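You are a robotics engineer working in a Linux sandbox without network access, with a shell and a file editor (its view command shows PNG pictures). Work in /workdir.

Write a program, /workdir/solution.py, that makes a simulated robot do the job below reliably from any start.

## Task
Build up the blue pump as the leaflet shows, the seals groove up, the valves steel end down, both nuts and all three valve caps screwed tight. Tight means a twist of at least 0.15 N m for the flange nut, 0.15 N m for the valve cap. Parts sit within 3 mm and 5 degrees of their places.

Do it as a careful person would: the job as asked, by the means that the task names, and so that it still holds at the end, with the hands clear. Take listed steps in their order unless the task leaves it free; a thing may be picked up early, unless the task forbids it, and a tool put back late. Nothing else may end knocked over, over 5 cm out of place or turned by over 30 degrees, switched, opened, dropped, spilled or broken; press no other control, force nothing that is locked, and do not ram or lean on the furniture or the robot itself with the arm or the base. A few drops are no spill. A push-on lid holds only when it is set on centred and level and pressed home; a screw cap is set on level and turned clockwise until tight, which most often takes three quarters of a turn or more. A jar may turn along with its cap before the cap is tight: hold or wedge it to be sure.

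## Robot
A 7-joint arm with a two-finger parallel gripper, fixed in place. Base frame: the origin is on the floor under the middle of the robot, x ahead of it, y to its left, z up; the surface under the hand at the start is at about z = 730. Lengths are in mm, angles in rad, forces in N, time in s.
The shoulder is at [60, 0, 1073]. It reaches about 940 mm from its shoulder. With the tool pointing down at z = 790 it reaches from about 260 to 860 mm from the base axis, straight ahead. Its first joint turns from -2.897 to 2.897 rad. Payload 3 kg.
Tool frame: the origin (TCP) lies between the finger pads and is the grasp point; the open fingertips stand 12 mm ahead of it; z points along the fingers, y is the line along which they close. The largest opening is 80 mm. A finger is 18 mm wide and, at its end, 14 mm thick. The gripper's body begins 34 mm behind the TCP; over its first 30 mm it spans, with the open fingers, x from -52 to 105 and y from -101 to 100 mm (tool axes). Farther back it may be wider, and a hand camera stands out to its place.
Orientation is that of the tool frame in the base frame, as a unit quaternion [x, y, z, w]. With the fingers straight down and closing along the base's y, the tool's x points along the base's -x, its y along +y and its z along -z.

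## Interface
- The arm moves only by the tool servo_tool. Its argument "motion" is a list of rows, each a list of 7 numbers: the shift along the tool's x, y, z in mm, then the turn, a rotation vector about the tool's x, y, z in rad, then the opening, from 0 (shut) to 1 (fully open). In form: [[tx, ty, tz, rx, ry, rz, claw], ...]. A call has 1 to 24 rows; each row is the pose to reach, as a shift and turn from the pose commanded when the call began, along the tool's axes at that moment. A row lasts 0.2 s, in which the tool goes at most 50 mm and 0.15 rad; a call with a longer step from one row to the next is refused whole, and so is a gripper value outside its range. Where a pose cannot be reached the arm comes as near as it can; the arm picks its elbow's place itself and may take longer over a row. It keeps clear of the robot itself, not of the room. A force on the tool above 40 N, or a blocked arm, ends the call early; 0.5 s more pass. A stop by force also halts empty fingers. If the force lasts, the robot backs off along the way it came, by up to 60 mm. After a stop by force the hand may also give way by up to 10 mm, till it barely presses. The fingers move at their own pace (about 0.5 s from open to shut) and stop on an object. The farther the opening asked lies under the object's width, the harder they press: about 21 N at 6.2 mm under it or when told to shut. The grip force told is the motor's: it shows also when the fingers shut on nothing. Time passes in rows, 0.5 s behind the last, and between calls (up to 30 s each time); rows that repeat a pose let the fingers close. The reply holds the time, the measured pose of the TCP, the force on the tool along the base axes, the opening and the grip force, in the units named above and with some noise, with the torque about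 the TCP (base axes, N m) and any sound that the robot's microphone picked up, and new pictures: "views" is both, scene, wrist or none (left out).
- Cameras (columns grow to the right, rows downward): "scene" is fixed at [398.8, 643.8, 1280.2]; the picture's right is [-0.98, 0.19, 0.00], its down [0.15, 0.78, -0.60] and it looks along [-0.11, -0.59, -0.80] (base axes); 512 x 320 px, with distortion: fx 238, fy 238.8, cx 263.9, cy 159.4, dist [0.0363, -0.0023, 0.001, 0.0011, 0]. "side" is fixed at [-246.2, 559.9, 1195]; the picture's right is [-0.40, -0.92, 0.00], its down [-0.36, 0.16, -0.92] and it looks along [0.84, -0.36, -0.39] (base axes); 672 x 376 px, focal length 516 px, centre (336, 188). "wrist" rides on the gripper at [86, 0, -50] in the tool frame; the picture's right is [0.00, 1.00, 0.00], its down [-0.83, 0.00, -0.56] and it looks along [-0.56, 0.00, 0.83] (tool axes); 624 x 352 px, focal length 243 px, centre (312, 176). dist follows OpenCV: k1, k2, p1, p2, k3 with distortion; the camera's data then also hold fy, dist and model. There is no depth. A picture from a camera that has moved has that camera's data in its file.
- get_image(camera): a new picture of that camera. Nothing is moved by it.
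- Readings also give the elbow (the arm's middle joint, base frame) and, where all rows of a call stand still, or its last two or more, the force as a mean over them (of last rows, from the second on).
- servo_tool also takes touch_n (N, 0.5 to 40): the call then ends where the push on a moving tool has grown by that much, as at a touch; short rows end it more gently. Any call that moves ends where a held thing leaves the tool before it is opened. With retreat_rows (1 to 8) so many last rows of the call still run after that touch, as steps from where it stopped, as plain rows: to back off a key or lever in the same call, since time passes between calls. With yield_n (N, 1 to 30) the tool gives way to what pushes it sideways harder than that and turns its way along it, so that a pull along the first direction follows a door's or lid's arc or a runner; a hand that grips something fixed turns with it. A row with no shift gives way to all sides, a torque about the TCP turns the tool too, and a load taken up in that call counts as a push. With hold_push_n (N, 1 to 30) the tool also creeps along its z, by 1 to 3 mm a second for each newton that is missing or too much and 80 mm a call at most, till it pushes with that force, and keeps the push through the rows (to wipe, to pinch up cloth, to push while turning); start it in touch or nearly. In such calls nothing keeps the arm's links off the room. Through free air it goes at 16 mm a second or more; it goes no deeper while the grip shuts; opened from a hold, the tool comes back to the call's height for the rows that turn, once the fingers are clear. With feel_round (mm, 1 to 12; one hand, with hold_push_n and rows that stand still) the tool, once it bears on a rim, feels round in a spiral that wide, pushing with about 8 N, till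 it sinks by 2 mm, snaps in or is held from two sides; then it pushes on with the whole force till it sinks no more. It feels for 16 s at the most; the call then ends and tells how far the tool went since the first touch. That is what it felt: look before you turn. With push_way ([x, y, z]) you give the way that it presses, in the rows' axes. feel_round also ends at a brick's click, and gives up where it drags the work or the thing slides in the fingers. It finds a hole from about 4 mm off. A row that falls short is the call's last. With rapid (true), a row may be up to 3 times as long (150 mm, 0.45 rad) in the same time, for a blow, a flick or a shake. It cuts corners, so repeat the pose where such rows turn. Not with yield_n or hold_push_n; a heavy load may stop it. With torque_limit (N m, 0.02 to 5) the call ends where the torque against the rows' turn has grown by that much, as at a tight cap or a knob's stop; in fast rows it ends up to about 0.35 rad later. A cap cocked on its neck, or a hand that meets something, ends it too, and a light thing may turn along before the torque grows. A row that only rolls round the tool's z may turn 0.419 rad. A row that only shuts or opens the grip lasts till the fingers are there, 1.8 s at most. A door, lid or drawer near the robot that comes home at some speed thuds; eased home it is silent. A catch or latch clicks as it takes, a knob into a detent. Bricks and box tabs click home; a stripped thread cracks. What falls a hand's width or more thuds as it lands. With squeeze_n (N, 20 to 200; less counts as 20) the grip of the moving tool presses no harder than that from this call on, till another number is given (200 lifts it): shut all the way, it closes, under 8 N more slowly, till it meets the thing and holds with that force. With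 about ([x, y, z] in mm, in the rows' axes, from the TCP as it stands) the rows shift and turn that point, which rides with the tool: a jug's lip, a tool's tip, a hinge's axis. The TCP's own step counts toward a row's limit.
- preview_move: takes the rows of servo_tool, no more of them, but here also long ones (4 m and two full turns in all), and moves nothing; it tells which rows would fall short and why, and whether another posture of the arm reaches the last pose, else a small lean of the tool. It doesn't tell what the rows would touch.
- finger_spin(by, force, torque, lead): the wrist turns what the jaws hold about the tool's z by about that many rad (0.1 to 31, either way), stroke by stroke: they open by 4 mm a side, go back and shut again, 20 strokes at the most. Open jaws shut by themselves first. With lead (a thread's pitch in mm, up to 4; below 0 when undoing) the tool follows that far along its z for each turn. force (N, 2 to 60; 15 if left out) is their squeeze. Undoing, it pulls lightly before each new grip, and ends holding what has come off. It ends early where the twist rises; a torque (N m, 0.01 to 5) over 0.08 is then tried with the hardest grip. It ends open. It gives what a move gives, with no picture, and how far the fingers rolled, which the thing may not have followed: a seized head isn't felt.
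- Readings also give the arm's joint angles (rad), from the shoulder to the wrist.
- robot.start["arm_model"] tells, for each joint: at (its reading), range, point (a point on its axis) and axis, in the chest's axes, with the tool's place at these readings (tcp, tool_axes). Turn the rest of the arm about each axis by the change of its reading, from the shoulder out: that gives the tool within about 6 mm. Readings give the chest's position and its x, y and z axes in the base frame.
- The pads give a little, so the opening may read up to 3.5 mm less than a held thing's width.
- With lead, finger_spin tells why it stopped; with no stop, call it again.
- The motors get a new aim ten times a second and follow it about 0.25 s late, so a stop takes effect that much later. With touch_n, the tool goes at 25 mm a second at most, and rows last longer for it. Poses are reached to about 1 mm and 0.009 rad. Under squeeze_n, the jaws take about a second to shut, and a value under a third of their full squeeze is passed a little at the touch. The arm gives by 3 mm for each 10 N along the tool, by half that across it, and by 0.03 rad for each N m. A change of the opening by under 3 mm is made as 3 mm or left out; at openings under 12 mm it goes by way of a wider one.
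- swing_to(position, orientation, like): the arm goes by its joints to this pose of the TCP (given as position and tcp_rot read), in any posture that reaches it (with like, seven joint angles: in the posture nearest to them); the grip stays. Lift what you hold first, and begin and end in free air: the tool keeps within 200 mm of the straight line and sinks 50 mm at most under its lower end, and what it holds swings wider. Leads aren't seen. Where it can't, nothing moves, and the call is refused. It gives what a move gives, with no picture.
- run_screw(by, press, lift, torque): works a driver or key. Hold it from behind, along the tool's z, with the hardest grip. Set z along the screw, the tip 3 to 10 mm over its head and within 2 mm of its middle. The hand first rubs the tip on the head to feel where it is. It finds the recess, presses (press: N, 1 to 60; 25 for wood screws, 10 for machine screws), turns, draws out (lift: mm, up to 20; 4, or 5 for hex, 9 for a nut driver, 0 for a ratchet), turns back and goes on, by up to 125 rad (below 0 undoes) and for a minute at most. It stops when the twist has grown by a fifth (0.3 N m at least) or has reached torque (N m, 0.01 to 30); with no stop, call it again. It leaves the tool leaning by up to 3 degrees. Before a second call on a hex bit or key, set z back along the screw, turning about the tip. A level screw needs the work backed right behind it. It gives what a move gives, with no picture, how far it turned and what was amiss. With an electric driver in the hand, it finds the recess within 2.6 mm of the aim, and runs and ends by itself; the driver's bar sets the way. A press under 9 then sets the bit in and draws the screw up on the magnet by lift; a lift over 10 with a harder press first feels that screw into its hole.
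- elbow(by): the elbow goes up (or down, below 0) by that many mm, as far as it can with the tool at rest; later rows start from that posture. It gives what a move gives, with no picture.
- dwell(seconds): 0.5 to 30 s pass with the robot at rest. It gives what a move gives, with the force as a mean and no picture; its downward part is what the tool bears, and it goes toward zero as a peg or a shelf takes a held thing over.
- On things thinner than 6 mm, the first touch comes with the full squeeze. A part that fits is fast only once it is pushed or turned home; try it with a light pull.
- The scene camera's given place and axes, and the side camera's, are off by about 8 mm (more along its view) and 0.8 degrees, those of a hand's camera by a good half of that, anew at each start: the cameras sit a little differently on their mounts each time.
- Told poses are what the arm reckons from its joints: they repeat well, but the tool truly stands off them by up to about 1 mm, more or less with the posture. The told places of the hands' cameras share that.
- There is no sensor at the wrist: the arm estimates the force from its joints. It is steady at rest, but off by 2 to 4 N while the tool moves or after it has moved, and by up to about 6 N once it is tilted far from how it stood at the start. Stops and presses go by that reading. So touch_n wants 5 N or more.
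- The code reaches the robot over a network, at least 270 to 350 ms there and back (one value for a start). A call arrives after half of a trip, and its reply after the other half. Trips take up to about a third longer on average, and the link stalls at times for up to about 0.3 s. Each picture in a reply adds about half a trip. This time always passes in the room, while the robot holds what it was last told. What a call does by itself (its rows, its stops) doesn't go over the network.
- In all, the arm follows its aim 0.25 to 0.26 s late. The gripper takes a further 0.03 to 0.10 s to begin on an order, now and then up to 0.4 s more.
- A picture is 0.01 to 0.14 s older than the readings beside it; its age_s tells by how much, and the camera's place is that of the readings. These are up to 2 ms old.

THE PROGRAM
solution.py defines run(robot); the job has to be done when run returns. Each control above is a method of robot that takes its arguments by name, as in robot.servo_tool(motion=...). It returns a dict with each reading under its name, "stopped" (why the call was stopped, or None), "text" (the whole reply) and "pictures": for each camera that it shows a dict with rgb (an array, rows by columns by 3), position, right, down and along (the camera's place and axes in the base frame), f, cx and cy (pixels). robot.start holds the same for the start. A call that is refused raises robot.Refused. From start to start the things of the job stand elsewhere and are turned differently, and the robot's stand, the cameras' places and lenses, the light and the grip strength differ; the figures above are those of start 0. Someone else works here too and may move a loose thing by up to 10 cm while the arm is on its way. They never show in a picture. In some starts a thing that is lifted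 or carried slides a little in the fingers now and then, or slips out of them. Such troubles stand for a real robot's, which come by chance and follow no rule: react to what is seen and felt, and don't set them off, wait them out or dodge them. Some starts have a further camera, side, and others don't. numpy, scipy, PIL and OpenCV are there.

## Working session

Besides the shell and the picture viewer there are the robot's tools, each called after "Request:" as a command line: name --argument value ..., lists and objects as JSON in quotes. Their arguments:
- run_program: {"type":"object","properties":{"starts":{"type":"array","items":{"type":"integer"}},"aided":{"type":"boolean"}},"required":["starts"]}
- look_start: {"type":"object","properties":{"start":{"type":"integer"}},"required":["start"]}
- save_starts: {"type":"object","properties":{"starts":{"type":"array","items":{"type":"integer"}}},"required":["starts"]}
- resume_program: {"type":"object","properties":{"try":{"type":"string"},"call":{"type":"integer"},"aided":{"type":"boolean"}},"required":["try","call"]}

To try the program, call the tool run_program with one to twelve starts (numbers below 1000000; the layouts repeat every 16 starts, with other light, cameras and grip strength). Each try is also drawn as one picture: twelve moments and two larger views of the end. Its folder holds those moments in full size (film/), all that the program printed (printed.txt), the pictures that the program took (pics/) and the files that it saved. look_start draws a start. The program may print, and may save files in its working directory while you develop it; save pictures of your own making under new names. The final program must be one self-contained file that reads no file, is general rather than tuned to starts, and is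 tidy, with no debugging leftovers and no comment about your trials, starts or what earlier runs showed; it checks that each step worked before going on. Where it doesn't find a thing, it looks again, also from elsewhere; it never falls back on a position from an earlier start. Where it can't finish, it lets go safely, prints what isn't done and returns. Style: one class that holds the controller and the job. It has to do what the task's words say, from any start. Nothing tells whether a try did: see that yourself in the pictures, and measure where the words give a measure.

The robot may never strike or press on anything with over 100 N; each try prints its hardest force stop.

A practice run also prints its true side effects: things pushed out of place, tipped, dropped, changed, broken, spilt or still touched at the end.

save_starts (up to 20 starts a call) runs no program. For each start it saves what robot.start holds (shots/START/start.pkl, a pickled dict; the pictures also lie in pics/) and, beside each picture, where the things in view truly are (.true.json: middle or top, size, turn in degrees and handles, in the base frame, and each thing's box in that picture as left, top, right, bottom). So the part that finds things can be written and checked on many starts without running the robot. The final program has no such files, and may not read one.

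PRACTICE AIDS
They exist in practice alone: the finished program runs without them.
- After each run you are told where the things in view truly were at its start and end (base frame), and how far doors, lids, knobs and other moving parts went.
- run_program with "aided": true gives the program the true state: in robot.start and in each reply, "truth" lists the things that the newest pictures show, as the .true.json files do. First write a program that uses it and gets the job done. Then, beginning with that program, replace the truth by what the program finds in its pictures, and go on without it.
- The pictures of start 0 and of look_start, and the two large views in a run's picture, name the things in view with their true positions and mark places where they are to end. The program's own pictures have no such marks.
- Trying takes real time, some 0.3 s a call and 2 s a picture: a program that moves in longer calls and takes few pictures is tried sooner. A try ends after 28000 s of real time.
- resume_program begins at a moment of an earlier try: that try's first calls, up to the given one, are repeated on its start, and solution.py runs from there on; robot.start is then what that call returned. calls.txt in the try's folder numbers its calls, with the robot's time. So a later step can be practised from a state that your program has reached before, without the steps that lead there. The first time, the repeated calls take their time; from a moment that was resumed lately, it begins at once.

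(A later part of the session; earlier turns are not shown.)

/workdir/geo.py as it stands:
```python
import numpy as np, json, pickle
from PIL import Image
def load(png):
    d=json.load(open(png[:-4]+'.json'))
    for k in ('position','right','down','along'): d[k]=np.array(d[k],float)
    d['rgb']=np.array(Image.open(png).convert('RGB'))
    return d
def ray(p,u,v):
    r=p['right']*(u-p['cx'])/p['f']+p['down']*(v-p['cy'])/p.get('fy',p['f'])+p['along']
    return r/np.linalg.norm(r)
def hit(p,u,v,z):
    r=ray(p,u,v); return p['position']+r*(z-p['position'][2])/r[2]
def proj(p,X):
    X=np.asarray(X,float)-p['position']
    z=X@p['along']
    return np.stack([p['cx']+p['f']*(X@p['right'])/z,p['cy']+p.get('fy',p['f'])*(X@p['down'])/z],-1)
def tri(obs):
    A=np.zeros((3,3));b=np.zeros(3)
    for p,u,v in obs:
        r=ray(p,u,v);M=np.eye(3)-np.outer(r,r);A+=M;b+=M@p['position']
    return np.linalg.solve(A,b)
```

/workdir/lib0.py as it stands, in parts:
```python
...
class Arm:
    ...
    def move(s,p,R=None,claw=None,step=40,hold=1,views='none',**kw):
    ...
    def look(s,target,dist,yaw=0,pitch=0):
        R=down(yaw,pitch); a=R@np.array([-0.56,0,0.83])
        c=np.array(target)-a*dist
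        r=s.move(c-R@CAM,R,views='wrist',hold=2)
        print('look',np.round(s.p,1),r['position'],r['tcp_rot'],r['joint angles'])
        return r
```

View /workdir/v/a.png

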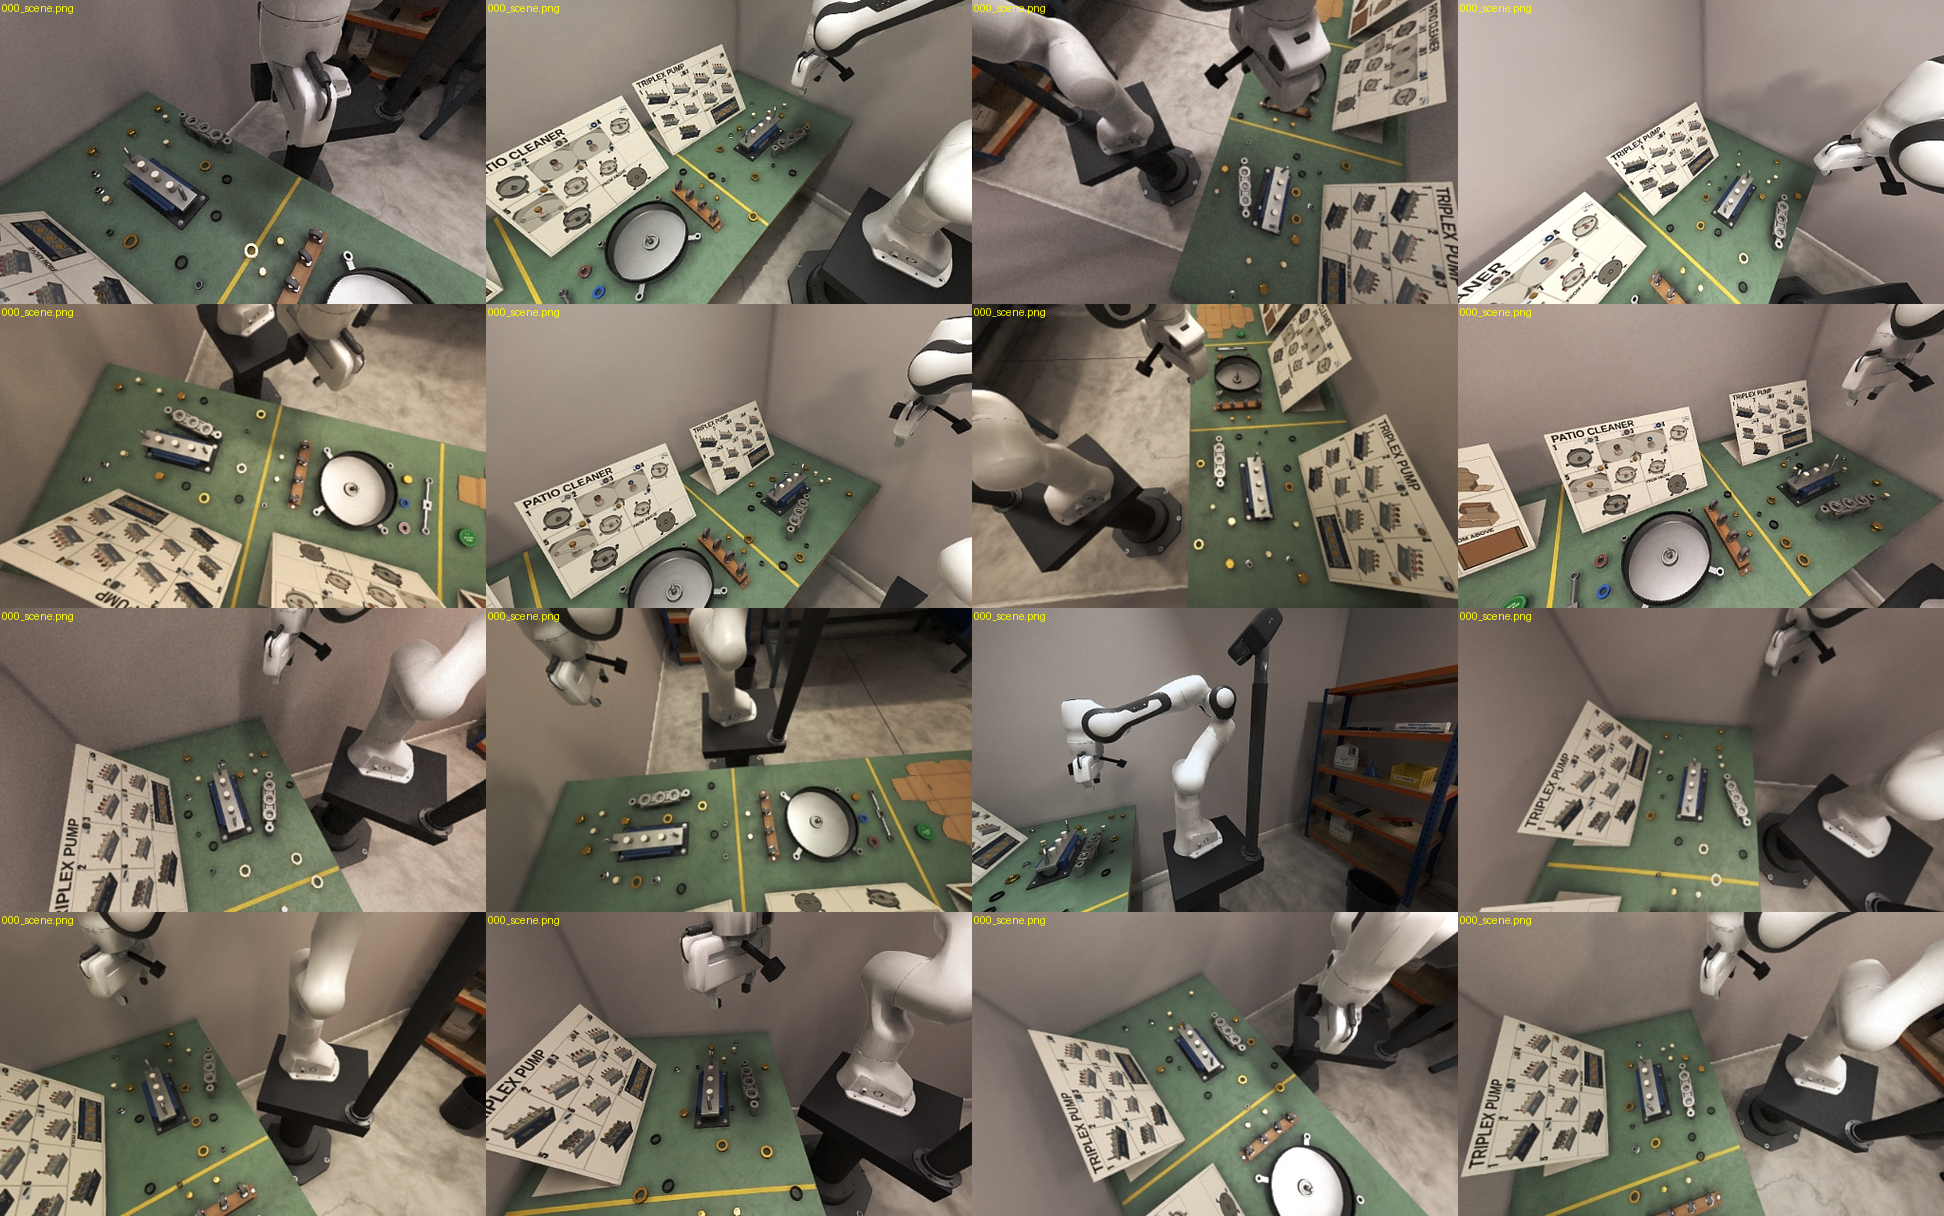

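View /workdir/v/wrist1.png

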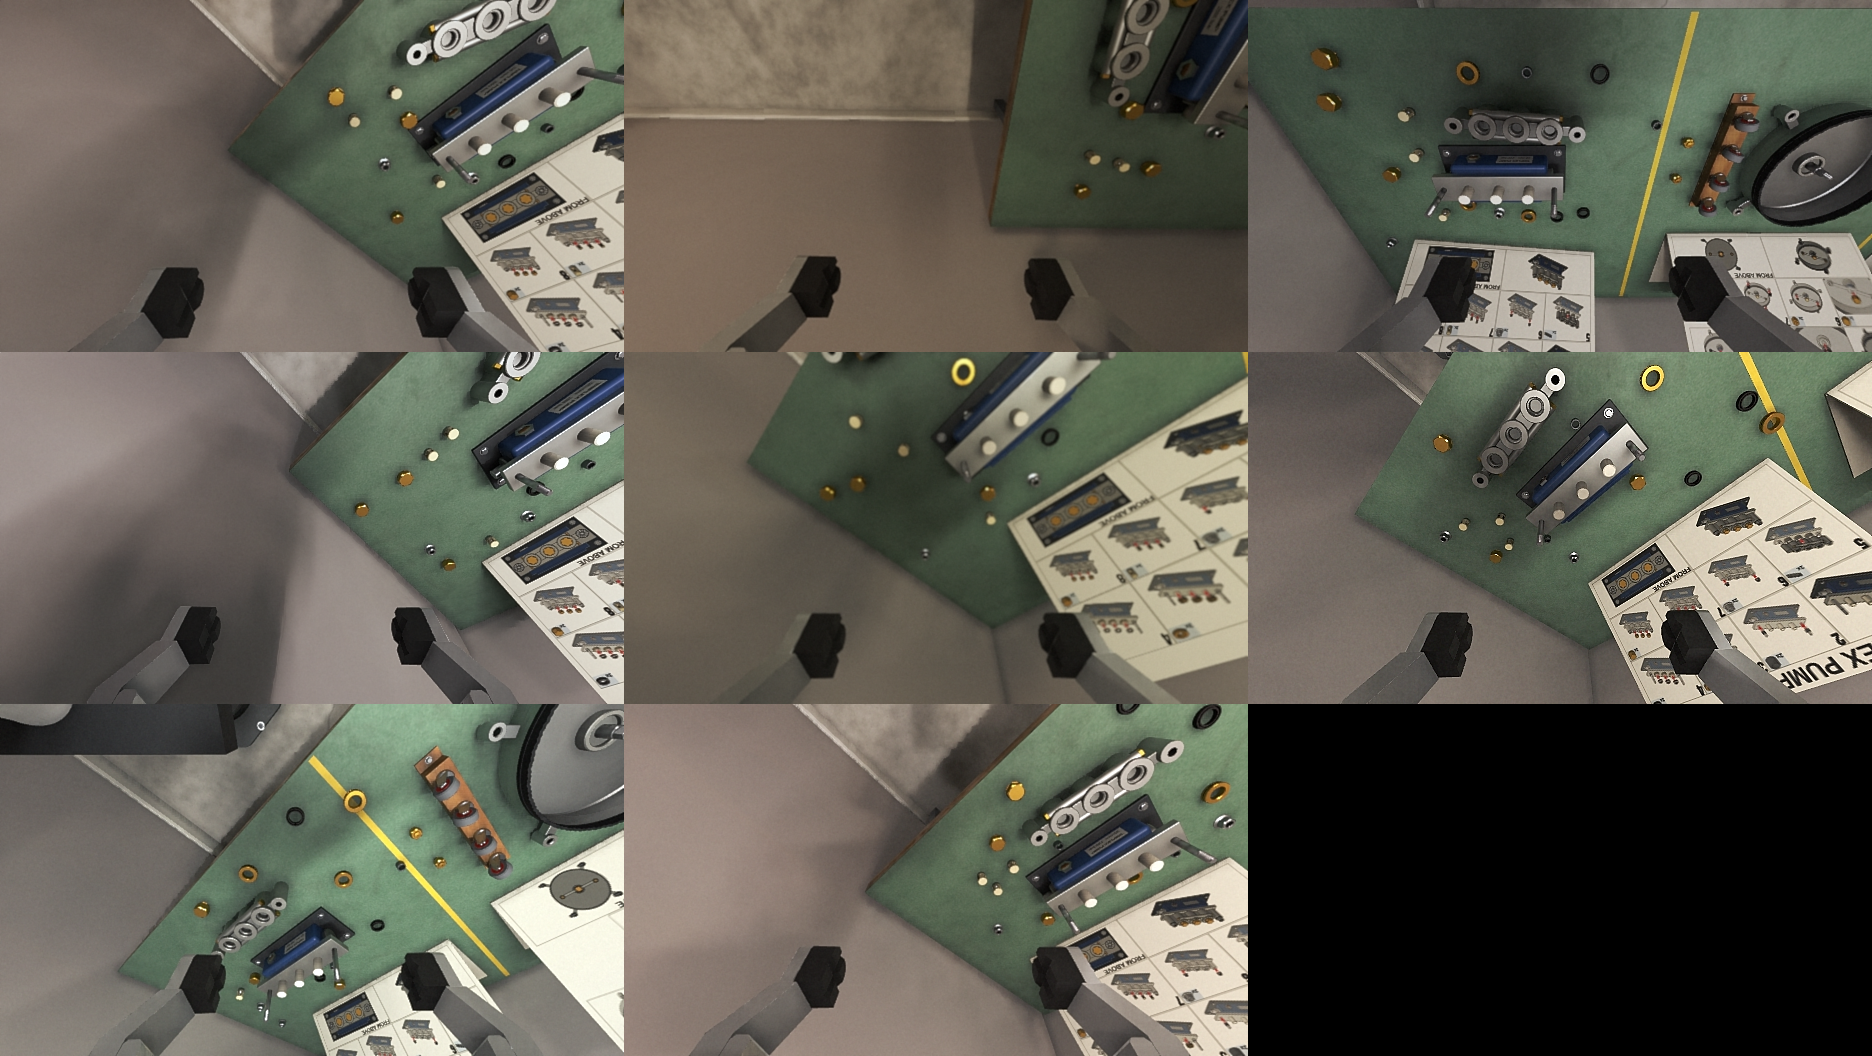

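Request:
save_starts --starts '[16,17,18,19,20,21,22,23,24,25,26,27,28,29,30,31,42,58,74,90]'

```text
shots/16: start.pkl, pics/000_scene.true.json, pics/000_wrist.true.json, pics/000_side.true.json
shots/17: start.pkl, pics/000_scene.true.json, pics/000_wrist.true.json, pics/000_side.true.json
shots/18: start.pkl, pics/000_scene.true.json, pics/000_wrist.true.json, pics/000_side.true.json
shots/19: start.pkl, pics/000_scene.true.json, pics/000_wrist.true.json, pics/000_side.true.json
shots/20: start.pkl, pics/000_scene.true.json, pics/000_wrist.true.json, pics/000_side.true.json
shots/21: start.pkl, pics/000_scene.true.json, pics/000_wrist.true.json, pics/000_side.true.json
shots/22: start.pkl, pics/000_scene.true.json, pics/000_wrist.true.json, pics/000_side.true.json
shots/23: start.pkl, pics/000_scene.true.json, pics/000_wrist.true.json, pics/000_side.true.json
shots/24: start.pkl, pics/000_scene.true.json, pics/000_wrist.true.json, pics/000_side.true.json
shots/25: start.pkl, pics/000_scene.true.json, pics/000_wrist.true.json, pics/000_side.true.json
shots/26: start.pkl, pics/000_scene.true.json, pics/000_wrist.true.json, pics/000_side.true.json
shots/27: start.pkl, pics/000_scene.true.json, pics/000_wrist.true.json, pics/000_side.true.json
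shots/28: start.pkl, pics/000_scene.true.json, pics/000_wrist.true.json, pics/000_side.true.json
shots/29: start.pkl, pics/000_scene.true.json, pics/000_wrist.true.json, pics/000_side.true.json
shots/30: start.pkl, pics/000_scene.true.json, pics/000_wrist.true.json, pics/000_side.true.json
shots/31: start.pkl, pics/000_scene.true.json, pics/000_wrist.true.json, pics/000_side.true.json
shots/42: start.pkl, pics/000_scene.true.json, pics/000_wrist.true.json, pics/000_side.true.json
shots/58: start.pkl, pics/000_scene.true.json, pics/000_wrist.true.json, pics/000_side.true.json
shots/74: start.pkl, pics/000_scene.true.json, pics/000_wrist.true.json, pics/000_side.true.json
shots/90: start.pkl, pics/000_scene.true.json, pics/000_wrist.true.json, pics/000_side.true.json
```

```bash
cd /workdir; cat > t1.py <<'EOF'
import numpy as np, cv2, pickle, glob
from scipy import ndimage as ndi
def project(p,X):
    X=np.asarray(X,float)-p['position']; z=np.maximum(X@p['along'],1e-3)
    a=(X@p['right'])/z; b=(X@p['down'])/z
    if 'dist' in p:
        k1,k2,p1,p2,k3=p['dist']; r=np.minimum(a*a+b*b,4); g=1+k1*r+k2*r*r+k3*r**3
        a,b=a*g+2*p1*a*b+p2*(r+2*a*a), b*g+p1*(r+2*b*b)+2*p2*a*b
    return np.stack([p['cx']+p['f']*a,p['cy']+p.get('fy',p['f'])*b],-1)
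def ortho(p,z,res=2.5):
    xs=np.arange(-100,950,res); ys=np.arange(-850,850,res)
    X,Y=np.meshgrid(xs,ys,indexing='ij')
    uv=project(p,np.stack([X,Y,np.full_like(X,z)],-1)).astype(np.float32)
    return cv2.remap(p['rgb'],uv[...,0],uv[...,1],cv2.INTER_LINEAR),X,Y
if __name__=='__main__':
  out=[]
  for s in sorted(int(x.split('/')[1]) for x in glob.glob('shots/*')):
    d=pickle.load(open(f'shots/{s}/start.pkl','rb'))
    line=f'{s} {list(d["pictures"])} '
    for cam in ['scene']:
        o,X,Y=ortho(d['pictures'][cam],755)
        f=cv2.GaussianBlur(o.astype(np.float32),(0,0),1.0)+6
        r,g,b=f[...,0],f[...,1],f[...,2]
        blue=np.clip((np.log(b/r)-0.15)/0.3,0,1)*np.clip((np.log(b/g)-0.03)/0.15,0,1)
        green=((g>1.05*r)&(g>1.05*b)).astype(np.float32)
        sc=cv2.GaussianBlur(blue,(0,0),45/2.5)*cv2.GaussianBlur(green,(0,0),70/2.5)**2
        i=np.unravel_index(sc.argmax(),sc.shape)
        sc2=sc.copy(); sc2[np.hypot(X-X[i],Y-Y[i])<150]=0
        line+=f'{cam} {X[i]:.0f} {Y[i]:.0f} {sc.max():.3f} {sc2.max():.3f} '
        o=o.copy(); cv2.circle(o,(int(i[1]),int(i[0])),5,(255,0,0),1)
        if s<16: out.append(o)
    print(line)
  M=np.vstack([np.hstack(out[i*4:i*4+4]) for i in range(4)])
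  cv2.imwrite('v/a.png',cv2.resize(M[...,::-1],None,fx=.7,fy=.7,interpolation=cv2.INTER_AREA))
EOF
python3 t1.py
```

```text
0 ['scene', 'wrist', 'side'] scene 615 342 0.060 0.015 
1 ['scene', 'wrist', 'side'] scene 575 -15 0.044 0.029 
2 ['scene', 'wrist', 'side'] scene 468 -505 0.012 0.010 
3 ['scene', 'wrist', 'side'] scene 555 358 0.040 0.021 
4 ['scene', 'wrist', 'side'] scene 540 370 0.026 0.007 
5 ['scene', 'wrist', 'side'] scene 540 -205 0.035 0.030 
6 ['scene', 'wrist', 'side'] scene 392 -472 0.005 0.003 
7 ['scene', 'wrist', 'side'] scene 462 12 0.031 0.026 
8 ['scene', 'wrist', 'side'] scene 465 438 0.038 0.007 
9 ['scene', 'wrist', 'side'] scene 322 602 0.035 0.005 
10 ['scene', 'wrist', 'side'] scene 535 -95 0.037 0.036 
11 ['scene', 'wrist', 'side'] scene 510 395 0.029 0.010 
12 ['scene', 'wrist', 'side'] scene 495 332 0.031 0.010 
13 ['scene', 'wrist', 'side'] scene 445 390 0.031 0.015 
14 ['scene', 'wrist', 'side'] scene 595 318 0.063 0.009 
15 ['scene', 'wrist', 'side'] scene 552 320 0.028 0.016 
16 ['scene', 'wrist', 'side'] scene 632 362 0.053 0.008 
17 ['scene', 'wrist', 'side'] scene 552 8 0.020 0.011 
18 ['scene', 'wrist', 'side'] scene 490 -505 0.011 0.005 
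19 ['scene', 'wrist', 'side'] scene 548 360 0.049 0.019 
20 ['scene', 'wrist', 'side'] scene 532 405 0.001 0.000 
21 ['scene', 'wrist', 'side'] scene 558 -295 0.020 0.019 
22 ['scene', 'wrist', 'side'] scene 470 -465 0.026 0.011 
23 ['scene', 'wrist', 'side'] scene 460 -2 0.026 0.024 
24 ['scene', 'wrist', 'side'] scene 478 412 0.060 0.010 
25 ['scene', 'wrist', 'side'] scene 320 605 0.036 0.006 
26 ['scene', 'wrist', 'side'] scene 522 568 0.020 0.018 
27 ['scene', 'wrist', 'side'] scene 508 390 0.057 0.010 
28 ['scene', 'wrist', 'side'] scene 522 318 0.028 0.015 
29 ['scene', 'wrist', 'side'] scene 445 395 0.045 0.010 
30 ['scene', 'wrist', 'side'] scene 600 310 0.017 0.012 
31 ['scene', 'wrist', 'side'] scene 588 380 0.046 0.011 
42 ['scene', 'wrist', 'side'] scene 532 -88 0.026 0.022 
58 ['scene', 'wrist', 'side'] scene 538 -75 0.022 0.018 
74 ['scene', 'wrist', 'side'] scene 542 -108 0.031 0.027 
90 ['scene', 'wrist', 'side'] scene 545 -92 0.031 0.026 
```

View /workdir/v/a.png

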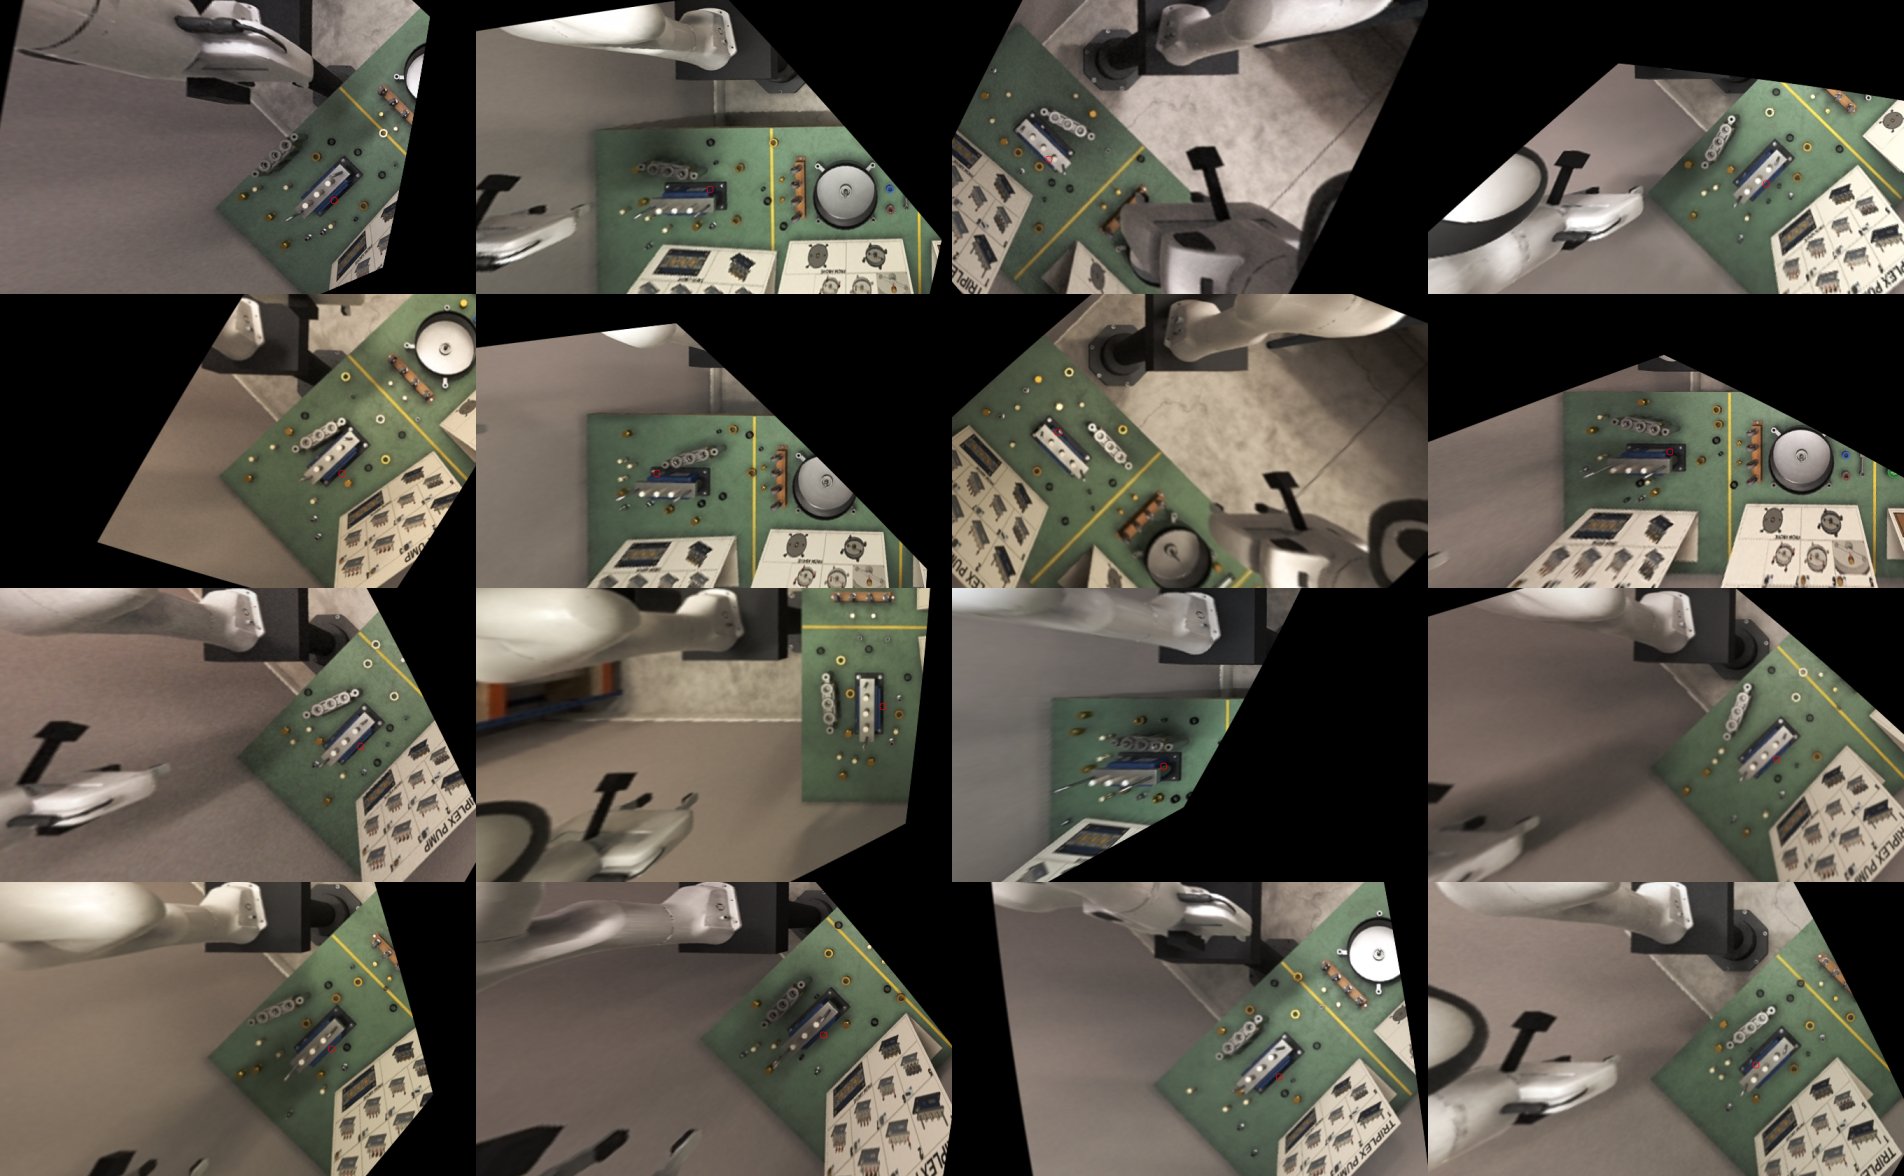

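```bash
cd /workdir; python3 -c "
import json,glob
for s in (0,16,10,26,42):
    T={}
    for f in glob.glob(f'shots/{s}/pics/*.true.json'):
        for t in json.load(open(f))['things']: T[(t['name'],tuple(t['centre']))]=t
    print(s,sorted((k[0][:8],)+k[1][:2] for k in T))
"
```

```text
0 [('alloy pu', 457.0, 164.0), ('cage val', 576.0, 180.0), ('cage val', 583.0, 69.0), ('cage val', 717.0, 342.0), ('cup seal', 410.0, 332.0), ('cup seal', 449.0, 431.0), ('cup seal', 534.0, 522.0), ('flange n', 750.0, 303.0), ('flange n', 771.0, 248.0), ('hollow d', 496.0, 572.0), ('hollow d', 700.0, 425.0), ('seal ret', 376.0, 527.0), ('seal ret', 467.0, 278.0), ('seal ret', 649.0, 455.0), ('valve ca', 613.0, 14.0), ('valve ca', 689.0, 112.0)]
16 [('alloy pu', 457.0, 164.0), ('cage val', 576.0, 180.0), ('cage val', 583.0, 69.0), ('cage val', 717.0, 342.0), ('cup seal', 410.0, 332.0), ('cup seal', 449.0, 431.0), ('cup seal', 534.0, 522.0), ('flange n', 750.0, 303.0), ('flange n', 771.0, 248.0), ('hollow d', 496.0, 572.0), ('hollow d', 700.0, 425.0), ('seal ret', 376.0, 527.0), ('seal ret', 467.0, 278.0), ('seal ret', 649.0, 455.0), ('valve ca', 613.0, 14.0), ('valve ca', 689.0, 112.0)]
10 [('alloy pu', 446.0, -134.0), ('cage val', 434.0, -311.0), ('cage val', 508.0, -319.0), ('cage val', 650.0, -309.0), ('cup seal', 376.0, -9.0), ('cup seal', 654.0, -19.0), ('cup seal', 665.0, -75.0), ('flange n', 654.0, -197.0), ('flange n', 744.0, -459.0), ('hollow d', 373.0, -117.0), ('hollow d', 455.0, 92.0), ('seal ret', 374.0, -203.0), ('seal ret', 627.0, -257.0), ('seal ret', 661.0, -135.0), ('valve ca', 354.0, -398.0), ('valve ca', 415.0, -425.0)]
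26 [('alloy pu', 446.0, -134.0), ('cage val', 434.0, -311.0), ('cage val', 508.0, -319.0), ('cage val', 650.0, -308.0), ('cup seal', 376.0, -9.0), ('cup seal', 654.0, -18.0), ('cup seal', 665.0, -74.0), ('flange n', 654.0, -197.0), ('flange n', 745.0, -459.0), ('hollow d', 373.0, -116.0), ('hollow d', 455.0, 92.0), ('seal ret', 374.0, -203.0), ('seal ret', 627.0, -256.0), ('seal ret', 661.0, -135.0), ('valve ca', 354.0, -397.0), ('valve ca', 415.0, -425.0)]
42 [('alloy pu', 446.0, -134.0), ('cage val', 434.0, -311.0), ('cage val', 508.0, -319.0), ('cage val', 650.0, -309.0), ('cup seal', 376.0, -9.0), ('cup seal', 654.0, -19.0), ('cup seal', 665.0, -75.0), ('flange n', 654.0, -197.0), ('flange n', 744.0, -459.0), ('hollow d', 373.0, -117.0), ('hollow d', 455.0, 92.0), ('seal ret', 374.0, -203.0), ('seal ret', 627.0, -257.0), ('seal ret', 661.0, -135.0), ('valve ca', 354.0, -398.0), ('valve ca', 415.0, -425.0)]
```

```bash
cd /workdir; python3 -c "
from geo import *
np.set_printoptions(precision=1,suppress=True)
P='runs/003_start7/pics/'
a,b,c=[load(P+n+'_wrist.png') for n in ('020','021','022')]
f=lambda x,y:(624-x/1.5,352-y/1.5)
pts={'c1':[(291,240),(286,237),None],'c2':[(666,244),(667,238),None],'c3':[(679,329),(667,323),(697,323)],'c4':[(279,327),(286,324),(265,322)],
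'p1':[(376,269),(376,283),(378,247)],'p2':[(481,269),(479,283),(481,247)],'p3':[(585,271),(583,284),(583,247)],'s1':[(243,243),(242,288),(262,186)],'s2':[(724,245),(720,290),(704,186)],
'b4':[(307,379),(318,348),(277,425)],'b3':[(644,379),(631,348),(683,425)]}
for k,v in pts.items():
    print(k,tri([(p,*f(*q)) for p,q in zip((a,b,c),v) if q]))
"
cat lib0.py > solution.py; cat >> solution.py <<'EOF'
PUMP={0:(585,330,45),1:(590,-55,0),2:(440,-515,-45),3:(530,335,45),4:(500,375,45),5:(585,-160,0),6:(450,-420,-45),7:(505,-58,0),8:(440,400,45),9:(310,555,90),10:(550,-135,0),11:(485,365,45),12:(480,295,45),13:(425,365,45),14:(560,290,45),15:(530,380,45)}
HEAD={0:(457,164),1:(484,-130),2:(336,-422),3:(390,189),4:(396,318),5:(490,-95),6:(430,-301),7:(366,-81),8:(316,345),9:(304,409),10:(446,-134),11:(335,267),12:(360,151),13:(326,271),14:(445,205),15:(421,313)}
def run(robot):
    a=Arm(robot)
    h=[t for t in robot.start['truth']['things'] if 'head' in t['name']][0] if isinstance(robot.start['truth'],dict) else [t for t in robot.start['truth'] if 'head' in t['name']][0]
    print(h)
    k=min(HEAD,key=lambda k:np.hypot(HEAD[k][0]-h['centre'][0],HEAD[k][1]-h['centre'][1]))
    x,y,th=PUMP[k]; th=np.radians(th)
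    e=np.array([np.cos(th),np.sin(th),0]); l=np.array([-e[1],e[0],0]); c=np.array([x,y,0.]); Z=np.array([0,0,1.])
    a.move([*a.p[:2],1080])
    a.look(c+800*Z,380,th,-0.3)
    for v,u in ((-200,-100),(-200,60),(0,60),(200,60),(200,-100),(0,-100)):
        a.look(c+e*u+l*v+730*Z,330,th,-0.4)
    for yaw,pitch,d in ((0,-0.55,200),(0,0,230),(0.9,0,230),(0.9,-0.5,200),(-0.9,-0.5,200),(-0.9,0,230),(0,0,230)):
        a.look(c+810*Z,d,th+yaw,pitch)
EOF
```

```text
c1 [519.1  40.9 794.5]
c2 [ 519.5 -175.4  789.6]
c3 [ 470.6 -174.7  790.4]
c4 [470.2  41.3 792.6]
p1 [494.9 -15.6 820.1]
p2 [495.1 -66.3 819.8]
p3 [ 494.6 -116.7  820. ]
s1 [495.1  28.  855.2]
s2 [ 494.9 -160.4  854.8]
b4 [442.9  46.9 734.5]
b3 [ 443.3 -179.4  733.2]
```

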